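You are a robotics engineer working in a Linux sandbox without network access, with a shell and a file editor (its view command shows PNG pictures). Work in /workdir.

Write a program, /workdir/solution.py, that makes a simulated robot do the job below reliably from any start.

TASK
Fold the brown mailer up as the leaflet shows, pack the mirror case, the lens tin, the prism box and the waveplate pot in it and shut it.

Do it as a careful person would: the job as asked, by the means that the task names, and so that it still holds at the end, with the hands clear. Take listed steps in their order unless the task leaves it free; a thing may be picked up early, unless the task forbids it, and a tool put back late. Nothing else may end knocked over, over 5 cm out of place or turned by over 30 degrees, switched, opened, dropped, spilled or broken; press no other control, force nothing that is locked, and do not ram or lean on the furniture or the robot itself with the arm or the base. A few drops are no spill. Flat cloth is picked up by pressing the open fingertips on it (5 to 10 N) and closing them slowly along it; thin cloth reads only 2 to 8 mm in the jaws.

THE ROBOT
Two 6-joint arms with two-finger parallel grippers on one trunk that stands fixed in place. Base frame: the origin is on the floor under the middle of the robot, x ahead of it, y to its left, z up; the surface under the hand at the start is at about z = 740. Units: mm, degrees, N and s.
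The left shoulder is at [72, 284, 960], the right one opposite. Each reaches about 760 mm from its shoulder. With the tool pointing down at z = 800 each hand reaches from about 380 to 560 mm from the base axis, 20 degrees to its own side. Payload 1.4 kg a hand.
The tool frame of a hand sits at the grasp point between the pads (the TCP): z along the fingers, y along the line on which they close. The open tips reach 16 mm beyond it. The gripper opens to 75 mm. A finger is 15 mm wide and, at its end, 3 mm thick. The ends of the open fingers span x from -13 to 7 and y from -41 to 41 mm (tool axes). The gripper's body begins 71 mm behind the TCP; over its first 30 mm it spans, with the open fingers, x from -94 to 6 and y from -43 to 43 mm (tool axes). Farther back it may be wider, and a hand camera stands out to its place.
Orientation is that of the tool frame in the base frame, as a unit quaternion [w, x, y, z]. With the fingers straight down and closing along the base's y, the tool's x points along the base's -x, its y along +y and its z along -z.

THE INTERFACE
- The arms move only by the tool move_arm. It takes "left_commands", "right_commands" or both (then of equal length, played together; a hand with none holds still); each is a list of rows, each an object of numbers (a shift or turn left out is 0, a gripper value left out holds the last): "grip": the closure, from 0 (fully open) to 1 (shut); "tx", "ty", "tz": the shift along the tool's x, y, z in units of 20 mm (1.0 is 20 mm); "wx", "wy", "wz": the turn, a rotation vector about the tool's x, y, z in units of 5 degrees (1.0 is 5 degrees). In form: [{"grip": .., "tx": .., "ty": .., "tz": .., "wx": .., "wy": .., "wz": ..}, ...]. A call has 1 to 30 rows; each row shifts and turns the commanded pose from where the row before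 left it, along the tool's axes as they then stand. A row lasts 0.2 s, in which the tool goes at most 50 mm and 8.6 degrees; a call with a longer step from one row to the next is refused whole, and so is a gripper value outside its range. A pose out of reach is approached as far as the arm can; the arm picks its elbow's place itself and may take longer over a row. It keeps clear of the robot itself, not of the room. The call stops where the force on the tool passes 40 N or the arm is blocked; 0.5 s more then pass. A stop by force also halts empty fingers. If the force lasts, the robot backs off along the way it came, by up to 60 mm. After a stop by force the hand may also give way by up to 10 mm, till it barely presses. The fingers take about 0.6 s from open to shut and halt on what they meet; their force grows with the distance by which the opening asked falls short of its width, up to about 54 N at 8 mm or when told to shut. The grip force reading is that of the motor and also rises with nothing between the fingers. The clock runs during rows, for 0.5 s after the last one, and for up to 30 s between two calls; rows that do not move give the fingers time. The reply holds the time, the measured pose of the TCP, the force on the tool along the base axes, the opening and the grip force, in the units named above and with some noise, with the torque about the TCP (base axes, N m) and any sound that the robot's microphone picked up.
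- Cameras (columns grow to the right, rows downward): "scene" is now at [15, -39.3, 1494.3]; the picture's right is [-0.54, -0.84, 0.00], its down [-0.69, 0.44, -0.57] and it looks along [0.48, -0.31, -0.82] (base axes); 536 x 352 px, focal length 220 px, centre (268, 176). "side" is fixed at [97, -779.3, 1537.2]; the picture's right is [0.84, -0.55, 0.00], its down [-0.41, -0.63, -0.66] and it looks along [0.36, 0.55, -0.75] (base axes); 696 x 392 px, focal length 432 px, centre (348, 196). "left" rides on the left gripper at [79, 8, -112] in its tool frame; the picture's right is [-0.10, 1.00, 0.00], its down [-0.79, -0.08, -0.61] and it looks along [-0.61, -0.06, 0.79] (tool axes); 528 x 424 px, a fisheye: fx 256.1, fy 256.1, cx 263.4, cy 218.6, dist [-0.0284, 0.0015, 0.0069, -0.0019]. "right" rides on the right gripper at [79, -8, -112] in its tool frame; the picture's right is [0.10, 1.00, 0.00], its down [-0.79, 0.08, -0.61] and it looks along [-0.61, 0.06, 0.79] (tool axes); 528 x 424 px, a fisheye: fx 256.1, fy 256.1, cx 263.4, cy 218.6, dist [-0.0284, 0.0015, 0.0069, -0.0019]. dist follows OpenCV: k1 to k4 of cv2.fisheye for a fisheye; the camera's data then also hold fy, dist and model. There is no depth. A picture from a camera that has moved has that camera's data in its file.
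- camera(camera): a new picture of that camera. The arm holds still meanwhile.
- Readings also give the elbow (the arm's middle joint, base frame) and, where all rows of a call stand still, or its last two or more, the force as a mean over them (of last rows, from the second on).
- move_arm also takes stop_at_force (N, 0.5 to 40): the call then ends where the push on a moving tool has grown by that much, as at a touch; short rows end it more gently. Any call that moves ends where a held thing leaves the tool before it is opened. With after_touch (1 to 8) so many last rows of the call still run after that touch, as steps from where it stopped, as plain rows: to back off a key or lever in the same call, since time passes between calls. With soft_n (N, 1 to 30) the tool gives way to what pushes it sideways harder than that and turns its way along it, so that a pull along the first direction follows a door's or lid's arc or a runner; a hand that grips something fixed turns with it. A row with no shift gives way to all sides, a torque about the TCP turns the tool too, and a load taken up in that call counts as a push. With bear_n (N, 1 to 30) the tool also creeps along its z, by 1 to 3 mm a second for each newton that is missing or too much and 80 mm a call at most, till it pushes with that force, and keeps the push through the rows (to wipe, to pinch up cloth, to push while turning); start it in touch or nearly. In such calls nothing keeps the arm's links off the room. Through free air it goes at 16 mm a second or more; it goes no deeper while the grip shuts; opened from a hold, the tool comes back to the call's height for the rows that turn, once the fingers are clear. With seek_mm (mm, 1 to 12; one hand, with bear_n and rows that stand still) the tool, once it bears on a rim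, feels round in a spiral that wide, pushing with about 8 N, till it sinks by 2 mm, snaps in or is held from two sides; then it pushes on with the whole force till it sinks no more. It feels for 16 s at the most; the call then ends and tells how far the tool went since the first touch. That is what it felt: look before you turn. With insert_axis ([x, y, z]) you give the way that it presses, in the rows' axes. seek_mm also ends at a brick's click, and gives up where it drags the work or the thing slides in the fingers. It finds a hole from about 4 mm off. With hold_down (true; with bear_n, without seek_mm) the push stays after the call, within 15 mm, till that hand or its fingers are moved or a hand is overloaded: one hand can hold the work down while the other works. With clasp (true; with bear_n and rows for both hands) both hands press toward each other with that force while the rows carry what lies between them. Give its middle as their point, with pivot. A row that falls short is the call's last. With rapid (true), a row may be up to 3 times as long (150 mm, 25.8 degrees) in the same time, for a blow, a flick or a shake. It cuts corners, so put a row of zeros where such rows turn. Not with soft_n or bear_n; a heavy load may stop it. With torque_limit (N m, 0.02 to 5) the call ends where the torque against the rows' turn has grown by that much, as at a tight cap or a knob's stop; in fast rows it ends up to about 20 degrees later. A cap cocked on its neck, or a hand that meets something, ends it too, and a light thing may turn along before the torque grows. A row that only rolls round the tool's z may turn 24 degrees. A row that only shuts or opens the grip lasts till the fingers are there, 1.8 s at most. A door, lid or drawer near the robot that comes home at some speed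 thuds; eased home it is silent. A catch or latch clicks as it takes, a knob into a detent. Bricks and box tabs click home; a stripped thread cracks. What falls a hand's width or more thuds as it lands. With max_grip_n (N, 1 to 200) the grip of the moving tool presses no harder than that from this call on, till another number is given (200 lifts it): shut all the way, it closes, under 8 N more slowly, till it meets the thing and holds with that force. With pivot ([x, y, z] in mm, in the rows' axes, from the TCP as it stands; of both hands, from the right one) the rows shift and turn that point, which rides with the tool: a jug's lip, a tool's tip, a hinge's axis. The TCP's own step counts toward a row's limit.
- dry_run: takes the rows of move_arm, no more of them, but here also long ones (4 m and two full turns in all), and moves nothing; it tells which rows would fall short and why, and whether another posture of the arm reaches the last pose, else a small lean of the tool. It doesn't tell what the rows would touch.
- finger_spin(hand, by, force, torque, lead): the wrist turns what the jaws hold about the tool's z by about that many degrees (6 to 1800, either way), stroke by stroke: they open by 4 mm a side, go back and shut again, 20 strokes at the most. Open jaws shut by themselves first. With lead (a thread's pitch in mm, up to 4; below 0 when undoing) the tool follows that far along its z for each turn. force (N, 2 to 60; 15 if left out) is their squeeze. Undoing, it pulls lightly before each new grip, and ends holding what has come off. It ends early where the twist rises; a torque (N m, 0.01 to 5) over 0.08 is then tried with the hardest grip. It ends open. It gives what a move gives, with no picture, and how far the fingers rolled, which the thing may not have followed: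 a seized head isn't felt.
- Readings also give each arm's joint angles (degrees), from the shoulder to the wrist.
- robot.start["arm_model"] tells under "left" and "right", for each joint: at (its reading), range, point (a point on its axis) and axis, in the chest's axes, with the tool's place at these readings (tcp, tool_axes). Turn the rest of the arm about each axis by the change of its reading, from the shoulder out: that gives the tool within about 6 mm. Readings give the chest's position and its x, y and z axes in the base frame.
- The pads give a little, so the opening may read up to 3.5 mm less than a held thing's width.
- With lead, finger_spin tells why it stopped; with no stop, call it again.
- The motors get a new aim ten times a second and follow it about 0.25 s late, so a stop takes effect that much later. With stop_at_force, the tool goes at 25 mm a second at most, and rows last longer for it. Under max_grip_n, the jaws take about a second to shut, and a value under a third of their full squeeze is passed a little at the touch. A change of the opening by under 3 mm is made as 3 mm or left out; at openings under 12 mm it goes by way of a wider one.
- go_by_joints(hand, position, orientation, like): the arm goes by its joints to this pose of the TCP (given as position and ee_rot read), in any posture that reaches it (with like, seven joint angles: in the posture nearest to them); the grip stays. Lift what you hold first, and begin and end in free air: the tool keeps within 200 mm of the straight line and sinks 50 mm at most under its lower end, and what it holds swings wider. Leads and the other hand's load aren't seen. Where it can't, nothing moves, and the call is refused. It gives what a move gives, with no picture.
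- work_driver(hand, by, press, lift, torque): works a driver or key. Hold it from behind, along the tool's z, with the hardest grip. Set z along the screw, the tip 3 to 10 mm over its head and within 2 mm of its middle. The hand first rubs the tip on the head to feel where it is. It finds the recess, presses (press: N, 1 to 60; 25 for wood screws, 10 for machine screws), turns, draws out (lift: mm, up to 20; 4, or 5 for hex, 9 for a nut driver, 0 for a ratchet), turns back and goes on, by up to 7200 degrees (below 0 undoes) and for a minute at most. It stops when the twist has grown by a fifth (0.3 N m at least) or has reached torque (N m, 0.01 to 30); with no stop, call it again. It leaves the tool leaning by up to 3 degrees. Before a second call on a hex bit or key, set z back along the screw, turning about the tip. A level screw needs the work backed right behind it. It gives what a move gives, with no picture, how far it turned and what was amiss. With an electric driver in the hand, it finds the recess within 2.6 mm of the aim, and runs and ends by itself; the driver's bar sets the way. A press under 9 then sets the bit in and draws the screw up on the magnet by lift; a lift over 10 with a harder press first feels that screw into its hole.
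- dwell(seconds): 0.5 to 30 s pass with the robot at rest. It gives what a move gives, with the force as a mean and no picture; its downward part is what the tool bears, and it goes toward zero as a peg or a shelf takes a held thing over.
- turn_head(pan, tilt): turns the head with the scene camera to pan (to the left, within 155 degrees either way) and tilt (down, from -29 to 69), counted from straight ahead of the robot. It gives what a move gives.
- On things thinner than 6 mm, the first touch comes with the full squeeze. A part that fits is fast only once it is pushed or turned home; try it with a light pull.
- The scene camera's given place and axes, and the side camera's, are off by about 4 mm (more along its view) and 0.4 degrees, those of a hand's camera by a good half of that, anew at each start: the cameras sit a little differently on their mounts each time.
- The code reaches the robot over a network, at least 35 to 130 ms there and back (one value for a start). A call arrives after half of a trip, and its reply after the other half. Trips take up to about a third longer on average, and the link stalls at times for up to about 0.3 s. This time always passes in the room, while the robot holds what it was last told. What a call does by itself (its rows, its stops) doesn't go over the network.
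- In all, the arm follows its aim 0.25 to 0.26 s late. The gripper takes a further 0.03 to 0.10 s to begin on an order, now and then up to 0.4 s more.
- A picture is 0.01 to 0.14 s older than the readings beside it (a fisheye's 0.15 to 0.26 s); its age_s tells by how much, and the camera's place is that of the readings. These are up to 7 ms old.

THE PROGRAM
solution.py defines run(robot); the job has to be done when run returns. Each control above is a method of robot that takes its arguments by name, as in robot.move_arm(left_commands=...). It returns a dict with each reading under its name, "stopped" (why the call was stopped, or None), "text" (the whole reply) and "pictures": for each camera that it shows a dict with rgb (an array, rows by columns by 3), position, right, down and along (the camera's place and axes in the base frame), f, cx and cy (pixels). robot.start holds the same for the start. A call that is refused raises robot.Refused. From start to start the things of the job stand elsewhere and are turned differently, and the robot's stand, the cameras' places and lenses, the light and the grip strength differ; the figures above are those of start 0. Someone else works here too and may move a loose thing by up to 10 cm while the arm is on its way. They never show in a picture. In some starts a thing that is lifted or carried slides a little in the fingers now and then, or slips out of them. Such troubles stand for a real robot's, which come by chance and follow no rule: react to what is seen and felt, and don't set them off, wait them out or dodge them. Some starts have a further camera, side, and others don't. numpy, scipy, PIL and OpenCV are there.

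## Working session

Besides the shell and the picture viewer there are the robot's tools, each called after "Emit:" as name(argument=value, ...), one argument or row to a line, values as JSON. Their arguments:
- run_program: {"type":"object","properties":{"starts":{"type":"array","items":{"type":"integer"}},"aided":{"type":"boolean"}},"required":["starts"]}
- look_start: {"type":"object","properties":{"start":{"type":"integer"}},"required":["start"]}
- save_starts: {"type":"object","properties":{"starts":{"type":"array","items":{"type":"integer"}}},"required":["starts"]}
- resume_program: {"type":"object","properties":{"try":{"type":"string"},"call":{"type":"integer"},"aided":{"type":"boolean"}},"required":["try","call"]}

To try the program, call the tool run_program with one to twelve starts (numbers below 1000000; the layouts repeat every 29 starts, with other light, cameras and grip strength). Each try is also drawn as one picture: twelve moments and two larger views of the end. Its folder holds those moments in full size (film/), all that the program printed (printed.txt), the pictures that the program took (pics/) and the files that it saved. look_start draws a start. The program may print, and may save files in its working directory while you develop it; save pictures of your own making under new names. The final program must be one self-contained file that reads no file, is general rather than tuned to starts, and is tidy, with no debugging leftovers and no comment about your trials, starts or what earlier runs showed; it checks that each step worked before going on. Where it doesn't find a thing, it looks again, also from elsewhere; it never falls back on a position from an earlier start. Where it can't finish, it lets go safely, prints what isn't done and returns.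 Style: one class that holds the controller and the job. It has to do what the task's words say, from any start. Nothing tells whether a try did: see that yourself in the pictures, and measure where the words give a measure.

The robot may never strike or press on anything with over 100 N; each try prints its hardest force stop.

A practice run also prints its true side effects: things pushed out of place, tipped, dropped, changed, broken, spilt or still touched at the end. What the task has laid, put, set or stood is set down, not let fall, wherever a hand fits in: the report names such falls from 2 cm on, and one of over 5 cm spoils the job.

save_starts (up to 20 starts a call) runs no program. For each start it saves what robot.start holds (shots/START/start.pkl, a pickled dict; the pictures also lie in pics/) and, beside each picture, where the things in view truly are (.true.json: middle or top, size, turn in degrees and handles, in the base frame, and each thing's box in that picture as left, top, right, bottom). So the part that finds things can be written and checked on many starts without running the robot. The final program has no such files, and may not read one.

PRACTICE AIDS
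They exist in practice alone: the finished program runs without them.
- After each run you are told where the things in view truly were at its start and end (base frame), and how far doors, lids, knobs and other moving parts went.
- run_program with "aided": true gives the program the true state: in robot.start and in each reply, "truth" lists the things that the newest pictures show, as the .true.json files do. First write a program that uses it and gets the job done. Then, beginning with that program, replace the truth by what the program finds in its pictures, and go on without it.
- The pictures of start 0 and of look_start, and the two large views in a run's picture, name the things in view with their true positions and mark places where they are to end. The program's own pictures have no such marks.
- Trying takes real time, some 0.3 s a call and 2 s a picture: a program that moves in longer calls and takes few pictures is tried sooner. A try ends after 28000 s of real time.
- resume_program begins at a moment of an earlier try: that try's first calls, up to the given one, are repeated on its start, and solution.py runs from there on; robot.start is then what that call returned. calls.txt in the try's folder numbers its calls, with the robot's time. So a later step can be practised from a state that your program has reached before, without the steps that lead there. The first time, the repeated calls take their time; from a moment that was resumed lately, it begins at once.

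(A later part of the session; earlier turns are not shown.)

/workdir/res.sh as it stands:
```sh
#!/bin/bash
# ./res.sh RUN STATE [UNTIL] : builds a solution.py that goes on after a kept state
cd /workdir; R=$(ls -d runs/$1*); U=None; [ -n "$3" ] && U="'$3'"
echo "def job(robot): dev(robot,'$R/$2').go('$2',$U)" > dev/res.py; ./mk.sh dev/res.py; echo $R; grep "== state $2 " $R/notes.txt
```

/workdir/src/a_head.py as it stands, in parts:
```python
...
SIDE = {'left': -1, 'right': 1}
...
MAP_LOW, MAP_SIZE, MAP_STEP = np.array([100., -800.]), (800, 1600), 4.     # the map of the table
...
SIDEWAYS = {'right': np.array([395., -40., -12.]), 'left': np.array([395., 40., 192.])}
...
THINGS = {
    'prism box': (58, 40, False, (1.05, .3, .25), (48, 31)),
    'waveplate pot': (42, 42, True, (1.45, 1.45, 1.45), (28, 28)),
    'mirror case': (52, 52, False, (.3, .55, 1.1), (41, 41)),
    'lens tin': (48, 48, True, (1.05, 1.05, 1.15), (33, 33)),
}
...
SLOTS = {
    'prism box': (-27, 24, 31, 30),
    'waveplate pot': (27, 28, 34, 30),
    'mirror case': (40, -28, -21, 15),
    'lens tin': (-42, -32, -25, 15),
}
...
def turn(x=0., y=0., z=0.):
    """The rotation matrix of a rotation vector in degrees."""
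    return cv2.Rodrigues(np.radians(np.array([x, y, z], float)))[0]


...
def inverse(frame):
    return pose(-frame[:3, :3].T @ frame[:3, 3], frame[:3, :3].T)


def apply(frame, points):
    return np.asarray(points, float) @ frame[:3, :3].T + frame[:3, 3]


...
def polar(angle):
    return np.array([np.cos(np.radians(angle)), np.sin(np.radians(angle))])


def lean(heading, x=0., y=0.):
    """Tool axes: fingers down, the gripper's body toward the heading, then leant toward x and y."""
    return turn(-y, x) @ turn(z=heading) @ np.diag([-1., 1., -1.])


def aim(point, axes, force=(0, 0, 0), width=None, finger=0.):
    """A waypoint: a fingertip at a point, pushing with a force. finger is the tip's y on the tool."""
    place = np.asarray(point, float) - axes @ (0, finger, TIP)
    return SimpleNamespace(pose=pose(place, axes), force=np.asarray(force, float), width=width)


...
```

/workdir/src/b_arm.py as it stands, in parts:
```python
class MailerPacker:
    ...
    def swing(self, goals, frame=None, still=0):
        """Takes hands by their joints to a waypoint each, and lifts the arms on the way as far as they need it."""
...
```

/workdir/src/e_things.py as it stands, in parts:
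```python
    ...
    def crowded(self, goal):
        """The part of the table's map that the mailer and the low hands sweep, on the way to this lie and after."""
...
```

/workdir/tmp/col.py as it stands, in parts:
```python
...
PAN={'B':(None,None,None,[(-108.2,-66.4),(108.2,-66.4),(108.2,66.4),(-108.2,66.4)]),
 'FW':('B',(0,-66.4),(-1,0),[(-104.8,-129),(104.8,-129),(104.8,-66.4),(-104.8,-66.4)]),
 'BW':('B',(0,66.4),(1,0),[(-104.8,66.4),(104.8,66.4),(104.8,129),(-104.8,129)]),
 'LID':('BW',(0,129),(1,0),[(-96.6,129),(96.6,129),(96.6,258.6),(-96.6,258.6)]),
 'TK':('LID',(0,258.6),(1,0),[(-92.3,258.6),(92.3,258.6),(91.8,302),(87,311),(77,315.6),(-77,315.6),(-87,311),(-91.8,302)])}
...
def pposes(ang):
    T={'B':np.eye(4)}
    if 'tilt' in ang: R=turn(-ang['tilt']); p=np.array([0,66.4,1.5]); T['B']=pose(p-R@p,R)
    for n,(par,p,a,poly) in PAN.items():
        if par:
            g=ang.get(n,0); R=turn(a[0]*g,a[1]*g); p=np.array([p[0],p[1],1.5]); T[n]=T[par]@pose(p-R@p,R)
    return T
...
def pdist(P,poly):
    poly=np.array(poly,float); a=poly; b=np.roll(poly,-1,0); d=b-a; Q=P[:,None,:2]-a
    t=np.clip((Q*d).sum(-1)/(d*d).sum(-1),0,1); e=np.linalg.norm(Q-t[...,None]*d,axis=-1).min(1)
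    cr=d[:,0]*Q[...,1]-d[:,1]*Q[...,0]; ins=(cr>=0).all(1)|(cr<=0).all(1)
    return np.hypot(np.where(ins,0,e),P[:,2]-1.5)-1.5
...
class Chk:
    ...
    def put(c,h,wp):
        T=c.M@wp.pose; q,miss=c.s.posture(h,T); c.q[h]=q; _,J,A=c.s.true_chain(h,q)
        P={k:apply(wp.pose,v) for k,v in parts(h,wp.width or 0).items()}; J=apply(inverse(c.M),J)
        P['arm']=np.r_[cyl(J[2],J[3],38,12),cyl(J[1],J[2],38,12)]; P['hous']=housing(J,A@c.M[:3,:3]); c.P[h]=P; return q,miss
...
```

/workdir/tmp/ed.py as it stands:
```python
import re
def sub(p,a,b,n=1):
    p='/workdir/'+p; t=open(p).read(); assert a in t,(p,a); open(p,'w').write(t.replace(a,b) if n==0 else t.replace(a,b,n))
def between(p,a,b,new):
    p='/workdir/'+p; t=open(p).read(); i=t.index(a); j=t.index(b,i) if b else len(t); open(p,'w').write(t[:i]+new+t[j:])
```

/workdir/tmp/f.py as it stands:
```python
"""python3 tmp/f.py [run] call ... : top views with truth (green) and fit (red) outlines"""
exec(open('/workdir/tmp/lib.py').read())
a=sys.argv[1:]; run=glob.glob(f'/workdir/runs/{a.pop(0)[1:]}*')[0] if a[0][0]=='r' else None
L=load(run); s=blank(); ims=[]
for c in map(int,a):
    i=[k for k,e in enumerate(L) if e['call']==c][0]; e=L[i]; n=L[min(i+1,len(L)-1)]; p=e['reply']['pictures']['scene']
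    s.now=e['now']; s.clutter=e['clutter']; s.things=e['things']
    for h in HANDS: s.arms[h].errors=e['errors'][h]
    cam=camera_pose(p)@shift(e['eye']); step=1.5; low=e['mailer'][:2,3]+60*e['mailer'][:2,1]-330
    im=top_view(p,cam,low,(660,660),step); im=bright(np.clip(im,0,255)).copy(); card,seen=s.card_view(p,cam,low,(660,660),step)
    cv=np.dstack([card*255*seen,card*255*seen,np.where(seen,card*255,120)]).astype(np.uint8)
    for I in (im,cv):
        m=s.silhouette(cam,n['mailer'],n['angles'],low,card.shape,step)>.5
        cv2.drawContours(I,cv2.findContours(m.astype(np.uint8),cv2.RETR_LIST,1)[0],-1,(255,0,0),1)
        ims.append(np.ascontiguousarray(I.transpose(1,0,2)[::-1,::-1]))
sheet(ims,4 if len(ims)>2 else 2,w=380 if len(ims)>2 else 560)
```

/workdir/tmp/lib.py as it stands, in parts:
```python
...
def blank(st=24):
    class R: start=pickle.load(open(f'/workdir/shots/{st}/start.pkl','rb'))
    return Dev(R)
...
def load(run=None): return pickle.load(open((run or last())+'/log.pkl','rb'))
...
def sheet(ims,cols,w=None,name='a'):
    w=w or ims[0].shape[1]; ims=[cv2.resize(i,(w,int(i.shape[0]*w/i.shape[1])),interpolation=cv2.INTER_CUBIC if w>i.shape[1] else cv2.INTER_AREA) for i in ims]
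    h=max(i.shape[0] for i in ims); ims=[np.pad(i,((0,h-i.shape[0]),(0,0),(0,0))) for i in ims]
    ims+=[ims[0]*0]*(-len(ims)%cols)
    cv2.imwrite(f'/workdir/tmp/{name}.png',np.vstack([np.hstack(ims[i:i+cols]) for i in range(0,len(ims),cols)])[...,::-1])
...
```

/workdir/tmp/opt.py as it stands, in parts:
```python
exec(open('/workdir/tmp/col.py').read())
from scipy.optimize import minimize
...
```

```bash
cd /workdir && cat $(ls -d runs/* | tail -1)/notes.txt
```

```text
 fit 0.90 b-0.5 FW~90(89) BW~90(88) LID~0(1) #242 d=-1,-1,0 BW=88
pinch #245 d=-1,-0,0 | r [-68 -67 33] e[0 0 -2] F[0 0 1] w2.1
 fit 0.88 b-0.6 FW~90(89) BW~91(88) #247 d=-2,-3,-0
T #251 d=-2,-3,0 LO=83 LT=92 LI=14 | l [100 -7 53] e[-1 -5 -3] F[0 0 3] w56.1
I #252 d=-2,-3,0 LFE=90 LO=89 LT=98 LI=51 | l [91 -3 17] e[-2 0 4] F[1 -2 3] w39.9
pinch #254 d=-1,-3,0 LT=70 LI=110 | l [106 -2 17] e[1 1 0] F[1 0 -1] w9.0
 >> 255 heard: click, click
drag #255 d=-1,-3,0 LBE=90 LT=80 LI=100 | l [101 0 19] e[-4 3 11] F[2 -2 24] w9.0
 fit 0.88 b0.3 LID~3(1) #260 d=-1,-5,0
== state roll_second call 265
 fit 0.91 b0.1 LID~2(0) LW~-2(-0) RW~1(1) #266 d=-1,-1,-0
wing max #273 d=-1,-0,0 LID=-9 RW=172 | r [60 70 104] e[0 3 0] F[1 -2 0] w0.0
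 fit 0.88 b-0.1 LID~1(-1) LW~-5(-0) RW~103(103) #277 d=-1,0,-1 LID=-1 RW=103
wing max #285 d=-1,0,-1 LID=-8 LW=172 | l [62 72 105] e[2 5 1] F[1 -2 -1] w0.0
== state fold_wings call 288
 fit 0.90 b-0.3 LID~0(-1) LW~104(103) RW~104(103) #289 d=-2,1,0 LID=-1 LW=103
tuck grip #295 d=-2,1,0 LID=1 | l [18 67 223] e[-2 -1 -4] F[0 0 0] w2.1
tuck max #296 d=-2,1,0 LID=-36 TK=107 | l [19 132 173] e[-1 2 3] F[1 -2 4] w2.1
 fit 0.90 b-1.0 LID~-16(-16) TK~58(55) #302 d=-1,1,0 LID=-16 TK=55
== state fold_flap call 302
things {'mirror case': 0.9, 'lens tin': 0.88, 'prism box': 0.86, 'waveplate pot': 0.85} #304 d=-1,1,0
 fit 0.84 b-0.8 LID~-8(-16) #305 d=-1,1,0
see prism box 0.72 [1.6 -0.9 1.1] #307 d=-1,1,0 true-est [0.4 -0.5] z749 yaw 164 tilt 0
guide [1 -1 0] #309 d=-1,1,0 | r [396 8 27] e[-1 -1 -1] F[0 1 1] w64.2
down #310 d=-1,1,0 | r [388 -397 748] e[1 1 0] F[0 0 0] w64.2
guide [1 0 0] #315 d=-1,1,0 | r [-28 24 39] e[-1 0 1] F[1 -1 0] w39.0
placed #316 d=-1,1,0 | r [-27 30 10] e[0 -1 1] F[0 0 1] w39.0
packed #320 d=-1,1,0 true-est [-2.3 0.9] z752 yaw -179 tilt 0
things {'mirror case': 0.9, 'lens tin': 0.89, 'waveplate pot': 0.84} #322 d=-1,1,0
 fit 0.84 b-0.9 LID~-5(-16) #323 d=-1,2,0
see waveplate pot 0.44 [2.6 -2 -1.7] #325 d=-1,2,0 true-est [1.4 -0.4] z749 yaw -160 tilt 0
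packed #326 d=-1,2,0 true-est [56.4 -451.7] z749 yaw -160 tilt 0
things {'mirror case': 0.9, 'lens tin': 0.89} #328 d=-1,2,0
 fit 0.85 b-0.7 LID~-5(-16) #329 d=-1,1,0
see mirror case 0.79 [1.4 -0.6 -0.8] #331 d=-1,1,0 true-est [-3.1 0.6] z749 yaw 16 tilt 0
guide [1 5 0] #334 d=-1,1,0 | l [-419 108 26] e[6 -2 -1] F[1 -2 1] w75.0
down #335 d=-1,1,0 | l [485 416 750] e[-1 -4 2] F[-2 0 2] w75.0
guide [-1 1 0] #340 d=2,5,2 | l [41 -30 40] e[1 -2 2] F[-2 0 1] w51.0
placed #341 d=2,5,2 | l [43 -25 13] e[3 -4 4] F[-1 -1 1] w51.0
packed #345 d=2,6,3 true-est [-4.3 -2.2] z752 yaw 0 tilt 0
things {'lens tin': 0.88} #347 d=2,6,3
 fit 0.92 b-0.4 LID~-15(-16) #348 d=-1,-1,0
see lens tin 0.72 [0.8 0.4 1.2] #350 d=-1,-1,0 true-est [-2.1 0.4] z749 yaw 83 tilt 0
guide [0 4 -1] #353 d=-1,-1,0 | l [-430 32 28] e[5 0 1] F[0 -1 -1] w72.0
down #354 d=-1,-1,0 | l [393 426 749] e[-1 -2 1] F[1 1 2] w72.0
guide [-1 1 0] #359 d=-1,-1,0 LW=98 | l [-40 -33 38] e[2 -1 0] F[0 0 0] w46.5
placed #360 d=-1,-1,0 | l [-41 -30 12] e[1 -5 3] F[0 0 4] w46.5
packed #364 d=-2,0,0 LW=92 true-est [-5.1 -0.2] z752 yaw 64 tilt 0
== state pack call 364
 fit 0.92 b0.2 LID~-14(-16) #365 d=-1,0,-0
guide [0 2 2] #371 d=-1,-1,-1 BW=91 LID=-5 | l [-6 39 179] e[0 -3 -3] F[0 3 0] w75.0
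guide [0 2 3] #372 d=-1,-1,0 LID=18 | l [-6 -7 177] e[0 -2 -4] F[1 0 -1] w75.0
guide [0 -3 1] #374 d=-1,-1,0 LID=44 | l [-6 -49 155] e[0 3 -1] F[0 4 2] w75.0
guide [0 6 -3] #376 d=-1,-1,0 | l [-6 -43 156] e[0 -8 3] F[1 -1 2] w52.2
guide [0 6 4] #378 d=-1,-1,0 LID=48 TK=78 | l [-6 -36 133] e[1 -6 -6] F[1 -1 0] w52.2
guide [0 7 3] #379 d=-1,-1,0 TK=94 | l [-6 -30 127] e[1 -7 -3] F[-2 -1 3] w52.5
guide [0 12 7] #381 d=-1,-1,0 LID=53 TK=111 | l [-5 -24 111] e[1 -14 -8] F[0 -5 3] w52.5
guide [0 12 7] #382 d=-1,-1,0 LID=62 TK=115 | l [-5 -27 97] e[1 -13 -7] F[-1 -2 2] w52.5
guide [0 10 6] #383 d=-1,-1,-1 LID=71 | l [-4 -32 83] e[2 -10 -6] F[0 -4 2] w52.5
pressed #386 d=0,-1,-1 LID=91 TK=88 | l [2 -54 64] e[2 -4 -4] F[-1 1 6] w0.0
 fit 0.89 b-1.4 LID~90(91) TK~90(88) #390 d=-1,1,-0
== state shut call 390
```

View /workdir/runs/057_start24/film.png

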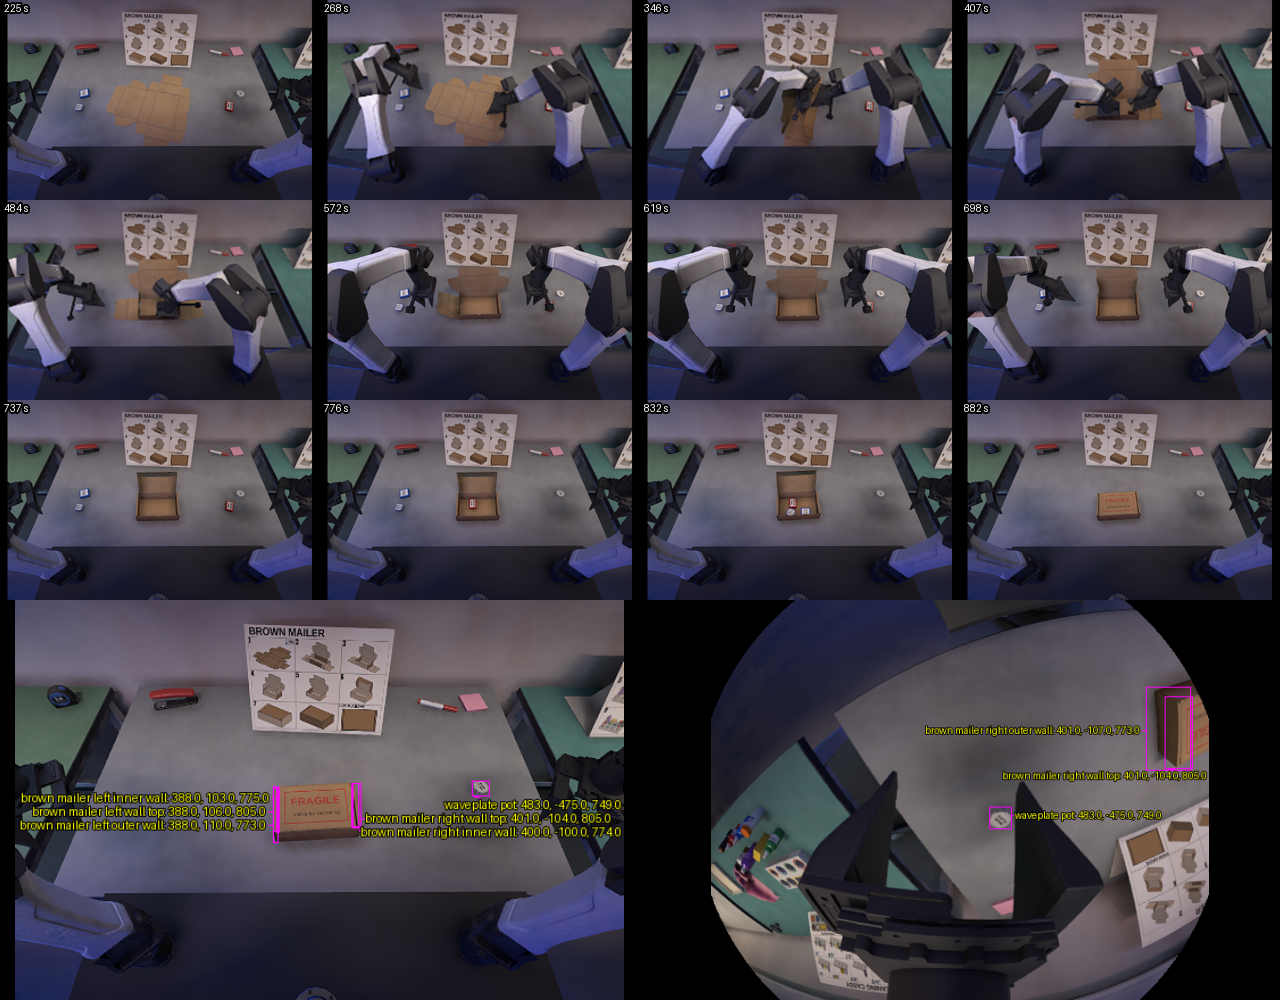

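```bash
cd /workdir && mkdir -p old/v057 && cp src/*.py old/v057/
cat > tmp/t.py <<'E'
exec(open('/workdir/tmp/lib.py').read())
L=load(); ims=[]
for e in L:
    if e['name']=='camera':
        for c,p in e['reply']['pictures'].items():
            if c!='scene': ims.append(p['rgb'])
sheet(ims,2,w=600)
E
python3 tmp/t.py
```

```text
(no output)
```

View /workdir/tmp/a.png

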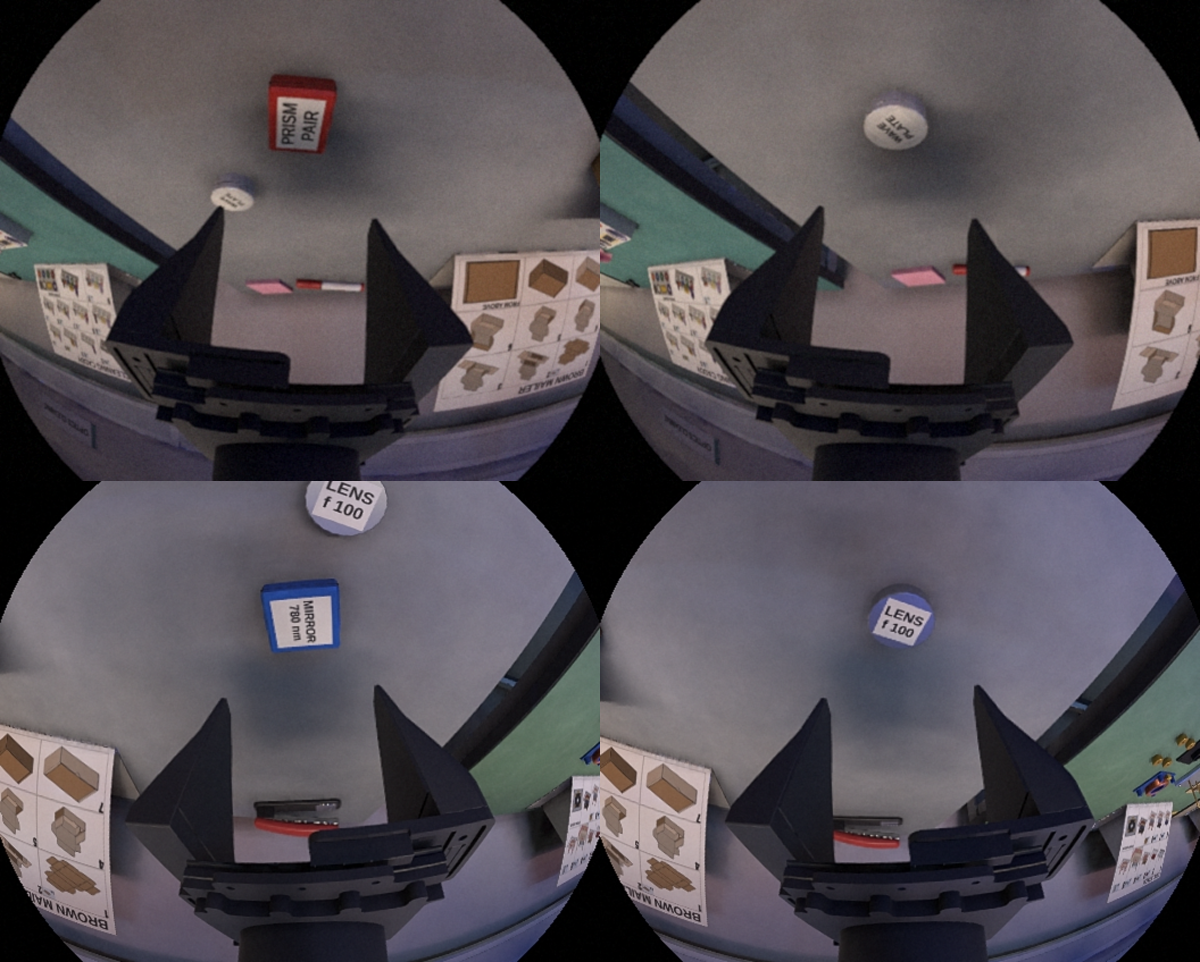

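```bash
cd /workdir && cat tmp/lay.py | head -30; cat > tmp/t.py <<'E'
exec(open('/workdir/tmp/col.py').read())
c=Chk(385,0,-90)
ang=dict(FW=90,BW=89,LID=-15,TK=55,LW=103,RW=103,RO=90,LO=90,RT=82,LT=82,RI=98,LI=98,RFE=90,LFE=90,RBE=90,LBE=90)
import itertools
def clear(h,x,y,z,pitch,w,head=90):
    c.put(h,aim((x,y,z),lean(head,0,-pitch),width=w)); T=pposes(ang); o={}
    for k,P in c.P[h].items():
        for n in ('LW','RW','LID','TK','FW','RI','LI','BW'):
            d=pdist(apply(inverse(T[n]),P),PAN[n][3]).min()
            if d<14: o[k+'-'+n]=round(d)
    return o
for name,(x,e,y,p) in SLOTS.items():
    h='left' if name in('mirror case','lens tin') else 'right'; w=THINGS[name][1]
    print(name)
    for X,Y,Z in ((SIDE[h]*190,-25,36),(SIDE[h]*190,-25,92),(SIDE[h]*130,-25,92),(SIDE[h]*90,-25,92),(SIDE[h]*60,-25,92),(x,-25,92),(x,e,45),(x,e,16),(x,y,9)): print('  ',X,Y,Z,clear(h,X,Y,Z,p,w))
    for X,Y,Z in ((x,y,9),(x,y,40),(x,(y-25)/2,70),(x,-25,100),(SIDE[h]*80,-25,105)): print('  open',X,Y,Z,clear(h,X,Y,Z,p,w+7))
E
python3 tmp/t.py
```

```text
exec(open('/workdir/tmp/lib.py').read())
import json
def truth(st):
    T={}
    for f in glob.glob(f'/workdir/shots/{st}/pics/*.true.json'):
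        T.update({t['name']:t for t in json.load(open(f))['things']})
    return T
def start(st): return pickle.load(open(f'/workdir/shots/{st}/start.pkl','rb'))
def top(p,res=4,x=(0,1000),y=(-750,750),z=741):
    X,Y=np.meshgrid(np.arange(x[1],x[0],-res),np.arange(y[1],y[0],-res),indexing='ij')
    u=project(p,camera_pose(p),np.stack([X,Y,X*0+z],-1).astype(float)).astype(np.float32)
    return cv2.remap(p['rgb'],u,None,cv2.INTER_CUBIC)
if __name__=='__main__':
    ims=[]
    for st in range(29):
        S=start(st); T=truth(st); im=bright(top(S['pictures']['scene'])); m=T['brown mailer']
        cv2.putText(im,f"{st}: {m['centre'][0]:.0f},{m['centre'][1]:.0f},{m['yaw']:.0f}",(3,14),0,.5,(255,255,0),1); ims.append(im)
        print(st,m['centre'][:2],m['yaw'],[(k[:4],[int(v) for v in T[k]['centre'][:2]]) for k in ('mirror case','lens tin','prism box','waveplate pot') if k in T],np.round(S['head pan, tilt']),'side' in S['pictures'])
    sheet(ims,5)
prism box
   190 -25 36 {}
   190 -25 92 {}
   130 -25 92 {}
   90 -25 92 {}
   60 -25 92 {}
   -27 -25 92 {}
   -27 24 45 {'fing-LW': 6, 'body-LW': 11, 'hous-TK': 14}
   -27 24 16 {'fing-LW': 7, 'body-LW': 11, 'hous-TK': 6}
   -27 31 9 {'fing-LW': 8, 'body-LW': 11, 'hous-LW': 9, 'hous-TK': 1}
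  open -27 31 9 {'fing-LW': 4, 'body-LW': 11, 'hous-LW': 9, 'hous-TK': 1}
  open -27 31 40 {'fing-LW': 2, 'body-LW': 11, 'hous-TK': 5}
  open -27 3.0 70 {}
  open -27 -25 100 {}
  open 80 -25 105 {}
waveplate pot
   190 -25 36 {}
   190 -25 92 {}
   130 -25 92 {}
   90 -25 92 {}
   60 -25 92 {}
   27 -25 92 {}
   27 28 45 {'fing-RW': 5, 'body-RW': 11, 'hous-TK': 5}
   27 28 16 {'fing-RW': 6, 'body-RW': 11, 'hous-TK': -1}
   27 34 9 {'fing-RW': 7, 'body-RW': 11, 'body-LID': 13, 'hous-TK': -1}
  open 27 34 9 {'fing-RW': 4, 'body-RW': 11, 'body-LID': 13, 'hous-TK': -1}
  open 27 34 40 {'fing-RW': 1, 'body-RW': 11, 'hous-TK': -1}
  open 27 4.5 70 {'fing-RW': 13}
  open 27 -25 100 {}
  open 80 -25 105 {}
mirror case
   -190 -25 36 {}
   -190 -25 92 {}
   -130 -25 92 {}
   -90 -25 92 {}
   -60 -25 92 {}
   40 -25 92 {}
   40 -28 45 {'fing-RW': 11, 'body-RW': -1}
   40 -28 16 {'fing-RI': 12, 'body-RW': -1, 'hous-TK': 14}
   40 -21 9 {'fing-RW': 12, 'fing-RI': 9, 'body-RW': -1, 'hous-RW': 5, 'hous-TK': 9}
  open 40 -21 9 {'fing-RW': 12, 'fing-RI': 6, 'body-RW': -1, 'hous-RW': 5, 'hous-TK': 9}
  open 40 -21 40 {'fing-RW': 5, 'body-RW': -1, 'hous-TK': 10}
  open 40 -23.0 70 {'fing-RW': 13, 'body-RW': -1}
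  open 40 -25 100 {}
  open -80 -25 105 {}
lens tin
   -190 -25 36 {}
   -190 -25 92 {}
   -130 -25 92 {}
   -90 -25 92 {}
   -60 -25 92 {}
   -42 -25 92 {}
   -42 -32 45 {'body-LW': 2, 'hous-TK': 6}
   -42 -32 16 {'fing-FW': 12, 'fing-LI': 12, 'body-LW': 0, 'hous-TK': 7}
   -42 -25 9 {'fing-LI': 9, 'body-LW': -1, 'hous-TK': 2}
  open -42 -25 9 {'fing-LI': 6, 'body-LW': -1, 'hous-TK': 2}
  open -42 -25 40 {'fing-LW': 9, 'body-LW': 0, 'hous-TK': -1}
  open -42 -25.0 70 {'body-LW': 2}
  open -42 -25 100 {}
  open -80 -25 105 {}
```

```bash
cd /workdir && cat > tmp/t.py <<'E'
exec(open('/workdir/tmp/col.py').read())
c=Chk(385,0,-90)
ang=dict(FW=90,BW=89,LID=-15,TK=55,LW=103,RW=103,RO=90,LO=90,RT=82,LT=82,RI=98,LI=98,RFE=90,LFE=90,RBE=90,LBE=90)
T=pposes(ang)
def clear(h,x,y,z,pitch,w,head=90):
    q,miss=c.put(h,aim((x,y,z),turn(z=head)@lean(0,-pitch),width=w)); o=[]
    for k,P in c.P[h].items():
        if k=='arm': continue
        for n in ('LW','RW','LID','TK','FW','RI','LI','BW'):
            o.append((round(pdist(apply(inverse(T[n]),P[::2]),PAN[n][3]).min()),k+'-'+n))
    return min(o),q
for name,h,w,x,e,y,P in (('prism','right',40,-28,24,30,(30,36,42)),('pot','right',42,28,28,34,(30,36,42)),('mirror','left',52,36,-24,-22,(15,19,23)),('tin','left',48,-36,-28,-25,(15,19,23))):
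    for p in P:
        o=f'{name} p{p}: '
        for d in (0,8,16,24):
            hd=90+d*np.sign(x); r=[clear(h,x,Y,Z,p,W,hd) for Y,Z,W in ((e,45,w),(y,9,w+7),(y,40,w+7))]
            o+=f' h{hd} {min(a for a,q in r)} J6={r[1][1][5]:.0f}'
        print(o)
E
python3 tmp/t.py
```

```text
prism p30:  h90 (1, 'fing-LW') J6=43 h82 (1, 'fing-LW') J6=52 h74 (0, 'fing-LW') J6=61 h66 (-1, 'fing-LW') J6=70
prism p36:  h90 (1, 'fing-LW') J6=43 h82 (1, 'fing-LW') J6=52 h74 (0, 'fing-LW') J6=62 h66 (-1, 'fing-LW') J6=72
prism p42:  h90 (2, 'fing-LW') J6=43 h82 (1, 'fing-LW') J6=52 h74 (0, 'fing-LW') J6=62 h66 (-1, 'fing-LI') J6=73
pot p30:  h90 (0, 'fing-RW') J6=38 h98 (-1, 'hous-TK') J6=29 h106 (-1, 'fing-RW') J6=21 h114 (-1, 'body-LID') J6=13
pot p36:  h90 (0, 'fing-RW') J6=37 h98 (0, 'fing-RW') J6=29 h106 (-1, 'fing-RW') J6=21 h114 (-1, 'fing-RW') J6=13
pot p42:  h90 (0, 'fing-RW') J6=37 h98 (0, 'fing-RW') J6=28 h106 (-1, 'fing-RW') J6=20 h114 (-1, 'fing-RI') J6=12
mirror p15:  h90 (2, 'body-RW') J6=47 h98 (-1, 'fing-RW') J6=56 h106 (1, 'fing-RW') J6=64 h114 (1, 'fing-FW') J6=72
mirror p19:  h90 (2, 'body-RW') J6=48 h98 (4, 'fing-RW') J6=56 h106 (1, 'fing-RW') J6=65 h114 (-1, 'fing-FW') J6=73
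mirror p23:  h90 (4, 'body-RW') J6=49 h98 (4, 'fing-FW') J6=57 h106 (-1, 'fing-FW') J6=66 h114 (-1, 'fing-FW') J6=75
tin p15:  h90 (2, 'body-LW') J6=41 h82 (1, 'fing-LW') J6=33 h74 (3, 'hous-TK') J6=25 h66 (0, 'fing-FW') J6=17
tin p19:  h90 (2, 'body-LW') J6=41 h82 (6, 'fing-FW') J6=33 h74 (0, 'fing-FW') J6=25 h66 (-1, 'fing-FW') J6=17
tin p23:  h90 (7, 'body-LW') J6=42 h82 (2, 'fing-FW') J6=34 h74 (-1, 'fing-FW') J6=25 h66 (-1, 'fing-FW') J6=17
```

```bash
cd /workdir && cat > tmp/t.py <<'E'
exec(open('/workdir/tmp/col.py').read())
c=Chk(385,0,-90)
ang=dict(FW=90,BW=90,LID=1,TK=0,LW=0,RW=0,RO=90,LO=90,RT=82,LT=82,RI=98,LI=98,RFE=90,LFE=90,RBE=90,LBE=90)
T=pposes(ang)
def clear(h,x,y,z,pitch,w,head=90):
    q,miss=c.put(h,aim((x,y,z),turn(z=head)@lean(0,-pitch),width=w)); o=[]
    for k,P in c.P[h].items():
        if k=='arm': continue
        for n in ('LW','RW','LID','TK','FW','RI','LI','BW'):
            o.append((round(pdist(apply(inverse(T[n]),P[::2]),PAN[n][3]).min()),k+'-'+n))
    return min(o),q
for name,h,w,X,e,y,P in (('prism','right',40,(-44,44),22,27,(32,38,44)),('pot','right',42,(-44,44),28,33,(32,38,44)),('mirror','left',52,(-42,42),-25,-23,(14,18,22)),('tin','left',48,(-44,44),-27,-25,(14,18,22))):
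    for p in P:
        o=f'{name} p{p}: '
        for x in X:
            r=[clear(h,x,Y,Z,p,W) for Y,Z,W in ((e,45,w),(y,9,w+8),(y,40,w+8))]
            o+=f' x{x} {min(a for a,q in r)} q={r[1][1].round()}'
        print(o)
def pushing(angle, heading, x, y, push, behind=4.):
    cos, sin = polar(angle)
    point = (96.6 + 38 * cos + behind * sin, 68 - 2.5 * push * cos - 38 * sin + behind * cos, 104)
    return aim(point, lean(heading, x, y), (-push * sin, -push * cos, 0), 0)
for hold in ((-42,-24,-14,-4),(0,-24,-14,-4),(0,-24,-20,-6),(0,-34,-20,-4),(0,-10,-22,-10)):
  for row in ((90, 55, 48, 5, 3.8),(120, 40, 48, -3, 3.8), (150, 22, 46, -18, 3.8), (168, 13, 40, -33, 4, 3)):
    c(f'{hold} {row[0]}',{**ang,'RW':row[0],'LW':103},right=pushing(*row),left=aim((*hold[:2],5),lean(0,*hold[2:]),width=0))
E
python3 tmp/t.py
```

```text
prism p32:  x-44 (3, 'body-LID') q=[ 50.  48.  90.  20. 114.  45.] x44 (-1, 'hous-TK') q=[ 41.  37. 111.   6. 110.  37.]
prism p38:  x-44 (2, 'fing-LI') q=[ 51.  46.  96.  12. 119.  45.] x44 (2, 'fing-RI') q=[ 43.  36. 117.  -3. 115.  36.]
prism p44:  x-44 (2, 'fing-LI') q=[ 53.  45. 101.   3. 124.  44.] x44 (2, 'fing-RI') q=[ 45.  35. 122. -12. 119.  36.]
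pot p32:  x-44 (-1, 'body-LID') q=[ 49.  48.  88.  20. 114.  44.] x44 (-1, 'body-LID') q=[ 41.  38. 110.   6. 110.  36.]
pot p38:  x-44 (1, 'fing-LI') q=[ 51.  47.  94.  12. 119.  44.] x44 (1, 'fing-RI') q=[ 42.  36. 116.  -3. 115.  36.]
pot p44:  x-44 (1, 'fing-LI') q=[ 53.  46. 100.   3. 124.  43.] x44 (1, 'fing-RI') q=[ 44.  36. 121. -12. 119.  35.]
mirror p14:  x-42 (-1, 'hous-LID') q=[ 41.  39. 103.  27.  99.  40.] x42 (1, 'hous-TK') q=[ 49.  50.  82.  38. 100.  48.]
mirror p18:  x-42 (2, 'hous-TK') q=[ 42.  37. 107.  22. 102.  40.] x42 (3, 'fing-RI') q=[ 50.  48.  86.  33. 104.  49.]
mirror p22:  x-42 (2, 'fing-LI') q=[ 43.  35. 111.  17. 105.  41.] x42 (2, 'fing-RI') q=[ 51.  46.  91.  29. 107.  49.]
tin p14:  x-44 (-1, 'hous-TK') q=[ 41.  38. 104.  27.  99.  40.] x44 (3, 'hous-TK') q=[ 49.  50.  82.  38. 101.  48.]
tin p18:  x-44 (3, 'fing-LI') q=[ 42.  36. 108.  22. 102.  40.] x44 (3, 'fing-RI') q=[ 50.  48.  86.  34. 104.  49.]
tin p22:  x-44 (2, 'fing-LI') q=[ 43.  34. 112.  17. 105.  41.] x44 (2, 'fing-RI') q=[ 52.  46.  90.  29. 107.  49.]
(-42, -24, -14, -4) 90 | r q[ 7 42 95 42 42 42] tip-RW:-1 | l q[ 42 37 107 23 82 -47] tip-B:0 body-LW:7 hous-LID:4 hous-TK:1 | hands 72
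(-42, -24, -14, -4) 120 | r q[ 9 36 106 23 43 65] tip-RW:-1 fing-RW:1 | l q[ 42 37 107 23 82 -47] tip-B:0 body-LW:7 hous-LID:4 hous-TK:1 | hands 57
(-42, -24, -14, -4) 150 | r q[ 12 30 122 -6 51 92] tip-RW:-1 fing-LID:-1 fing-RW:-1 | l q[ 42 37 107 23 82 -47] tip-B:0 body-LW:7 hous-LID:4 hous-TK:1 | hands 53
(-42, -24, -14, -4) 168 | r q[ 17 26 133 -27 64 105] tip-LID:-1 tip-RW:-1 fing-LID:-1 fing-RW:-1 | l q[ 42 37 107 23 82 -47] tip-B:0 body-LW:7 hous-LID:4 hous-TK:1 | hands 35
(0, -24, -14, -4) 90 | r q[ 7 42 95 42 42 42] tip-RW:-1 | l q[ 46 42 98 26 83 -43] tip-B:0 hous-LID:8 hous-TK:5 | hands 35
(0, -24, -14, -4) 120 | r q[ 9 36 106 23 43 65] tip-RW:-1 fing-RW:1 | l q[ 46 42 98 26 83 -43] tip-B:0 body-RW:4 hous-LID:8 hous-TK:5 hous-RW:6 | hands 27
(0, -24, -14, -4) 150 | r q[ 12 30 122 -6 51 92] tip-RW:-1 fing-LID:-1 fing-RW:-1 | l q[ 46 42 98 26 83 -43] tip-B:0 hous-LID:8 hous-TK:5 hous-RW:8 | hands 19
(0, -24, -14, -4) 168 | r q[ 17 26 133 -27 64 105] tip-LID:-1 tip-RW:-1 fing-LID:-1 fing-RW:-1 | l q[ 46 42 98 26 83 -43] tip-B:0 hous-LID:8 hous-TK:5 | hands 6
(0, -24, -20, -6) 90 | r q[ 7 42 95 42 42 42] tip-RW:-1 | l q[ 45 38 106 16 80 -44] tip-B:-1 hous-TK:12 | hands 48
(0, -24, -20, -6) 120 | r q[ 9 36 106 23 43 65] tip-RW:-1 fing-RW:1 | l q[ 45 38 106 16 80 -44] tip-B:-1 hous-TK:12 | hands 40
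(0, -24, -20, -6) 150 | r q[ 12 30 122 -6 51 92] tip-RW:-1 fing-LID:-1 fing-RW:-1 | l q[ 45 38 106 16 80 -44] tip-B:-1 hous-TK:12 | hands 26
(0, -24, -20, -6) 168 | r q[ 17 26 133 -27 64 105] tip-LID:-1 tip-RW:-1 fing-LID:-1 fing-RW:-1 | l q[ 45 38 106 16 80 -44] tip-B:-1 hous-TK:12 | hands 10
(0, -34, -20, -4) 90 | r q[ 7 42 95 42 42 42] tip-RW:-1 | l q[ 45 38 107 18 79 -43] tip-B:-1 fing-FW:-1 | hands 52
(0, -34, -20, -4) 120 | r q[ 9 36 106 23 43 65] tip-RW:-1 fing-RW:1 | l q[ 45 38 107 18 79 -43] tip-B:-1 fing-FW:-1 | hands 44
(0, -34, -20, -4) 150 | r q[ 12 30 122 -6 51 92] tip-RW:-1 fing-LID:-1 fing-RW:-1 | l q[ 45 38 107 18 79 -43] tip-B:-1 fing-FW:-1 | hands 23
(0, -34, -20, -4) 168 | r q[ 17 26 133 -27 64 105] tip-LID:-1 tip-RW:-1 fing-LID:-1 fing-RW:-1 | l q[ 45 38 107 18 79 -43] tip-B:-1 fing-FW:-1 | hands 8
(0, -10, -22, -10) 90 | r q[ 7 42 95 42 42 42] tip-RW:-1 | l q[ 44 38 109 10 81 -44] tip-B:-1 body-FW:9 hous-TK:11 | hands 50
(0, -10, -22, -10) 120 | r q[ 9 36 106 23 43 65] tip-RW:-1 fing-RW:1 | l q[ 44 38 109 10 81 -44] tip-B:-1 body-FW:9 hous-TK:11 | hands 40
(0, -10, -22, -10) 150 | r q[ 12 30 122 -6 51 92] tip-RW:-1 fing-LID:-1 fing-RW:-1 | l q[ 44 38 109 10 81 -44] tip-B:-1 body-FW:9 hous-TK:11 | hands 30
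(0, -10, -22, -10) 168 | r q[ 17 26 133 -27 64 105] tip-LID:-1 tip-RW:-1 fing-LID:-1 fing-RW:-1 | l q[ 44 38 109 10 81 -44] tip-B:-1 body-FW:9 hous-TK:11 | hands 14
```

```bash
cd /workdir && cat > tmp/t.py <<'E'
exec(open('/workdir/tmp/lib.py').read())
L=load('runs/054_start24')
for e in L:
    if 28<=e['call']<=36: print(e['call'],e['name'],np.round(e['now']['left_position']),e['now']['left_width'],e['T']['mirror case']['centre'],e['reply'].get('stopped'),[k for k in e['reply'] if not k.startswith(('left_','right_','chest','head','clock'))])
s=blank(); s.__dict__.update(pickle.load(open('runs/054_start24/room.pkl','rb')))
s.mailer=L[25]['mailer']; c=s.crowded(SIDEWAYS['right'])
im=np.dstack([c*255,s.table*255,s.smooth*120]).astype(np.uint8)
for p in L[25]['things'].values(): cv2.circle(im,((p[:2]-MAP_LOW)/4).astype(int).tolist(),6,(255,255,255),1)
sheet([np.ascontiguousarray(im.transpose(1,0,2)[::-1,::-1])],1,w=1000)
E
python3 tmp/t.py
```

```text
28 move_arm [573. 299. 783.] 75.0 [519.0, 259.0, 749.0] None ['stopped', 'text', "left joints allow a turn about the tool's z of", 'truth', 'pictures']
29 move_arm [574. 298. 763.] 75.0 [518.0, 259.0, 749.0] None ['stopped', 'text', "left joints allow a turn about the tool's z of", 'truth', 'pictures']
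30 move_arm [572. 298. 760.] 0.0 [518.0, 259.0, 749.0] None ['stopped', 'text', "left joints allow a turn about the tool's z of", 'truth', 'pictures']
31 move_arm [572. 298. 760.] 59.4 [518.0, 259.0, 749.0] None ['stopped', 'text', "left joints allow a turn about the tool's z of", 'truth', 'pictures']
32 move_arm [571. 300. 788.] 59.4 [518.0, 259.0, 749.0] None ['stopped', 'text', "left joints allow a turn about the tool's z of", 'truth', 'pictures']
33 move_arm [574. 301. 869.] 59.4 [518.0, 259.0, 749.0] None ['stopped', 'text', "left joints allow a turn about the tool's z of", "right joints allow a turn about the tool's z of", 'truth', 'pictures']
34 move_arm [242. 474. 988.] 74.4 [518.0, 259.0, 749.0] None ['stopped', 'text', "left joints allow a turn about the tool's z of", "right joints allow a turn about the tool's z of", 'truth', 'pictures']
35 camera [242. 474. 988.] 74.4 [518.0, 259.0, 749.0] None ['stopped', 'text', 'taken', 'truth', 'pictures']
36 move_arm [515. 259. 846.] 74.4 [518.0, 259.0, 749.0] None ['stopped', 'text', "left joints allow a turn about the tool's z of", 'truth', 'pictures']
```

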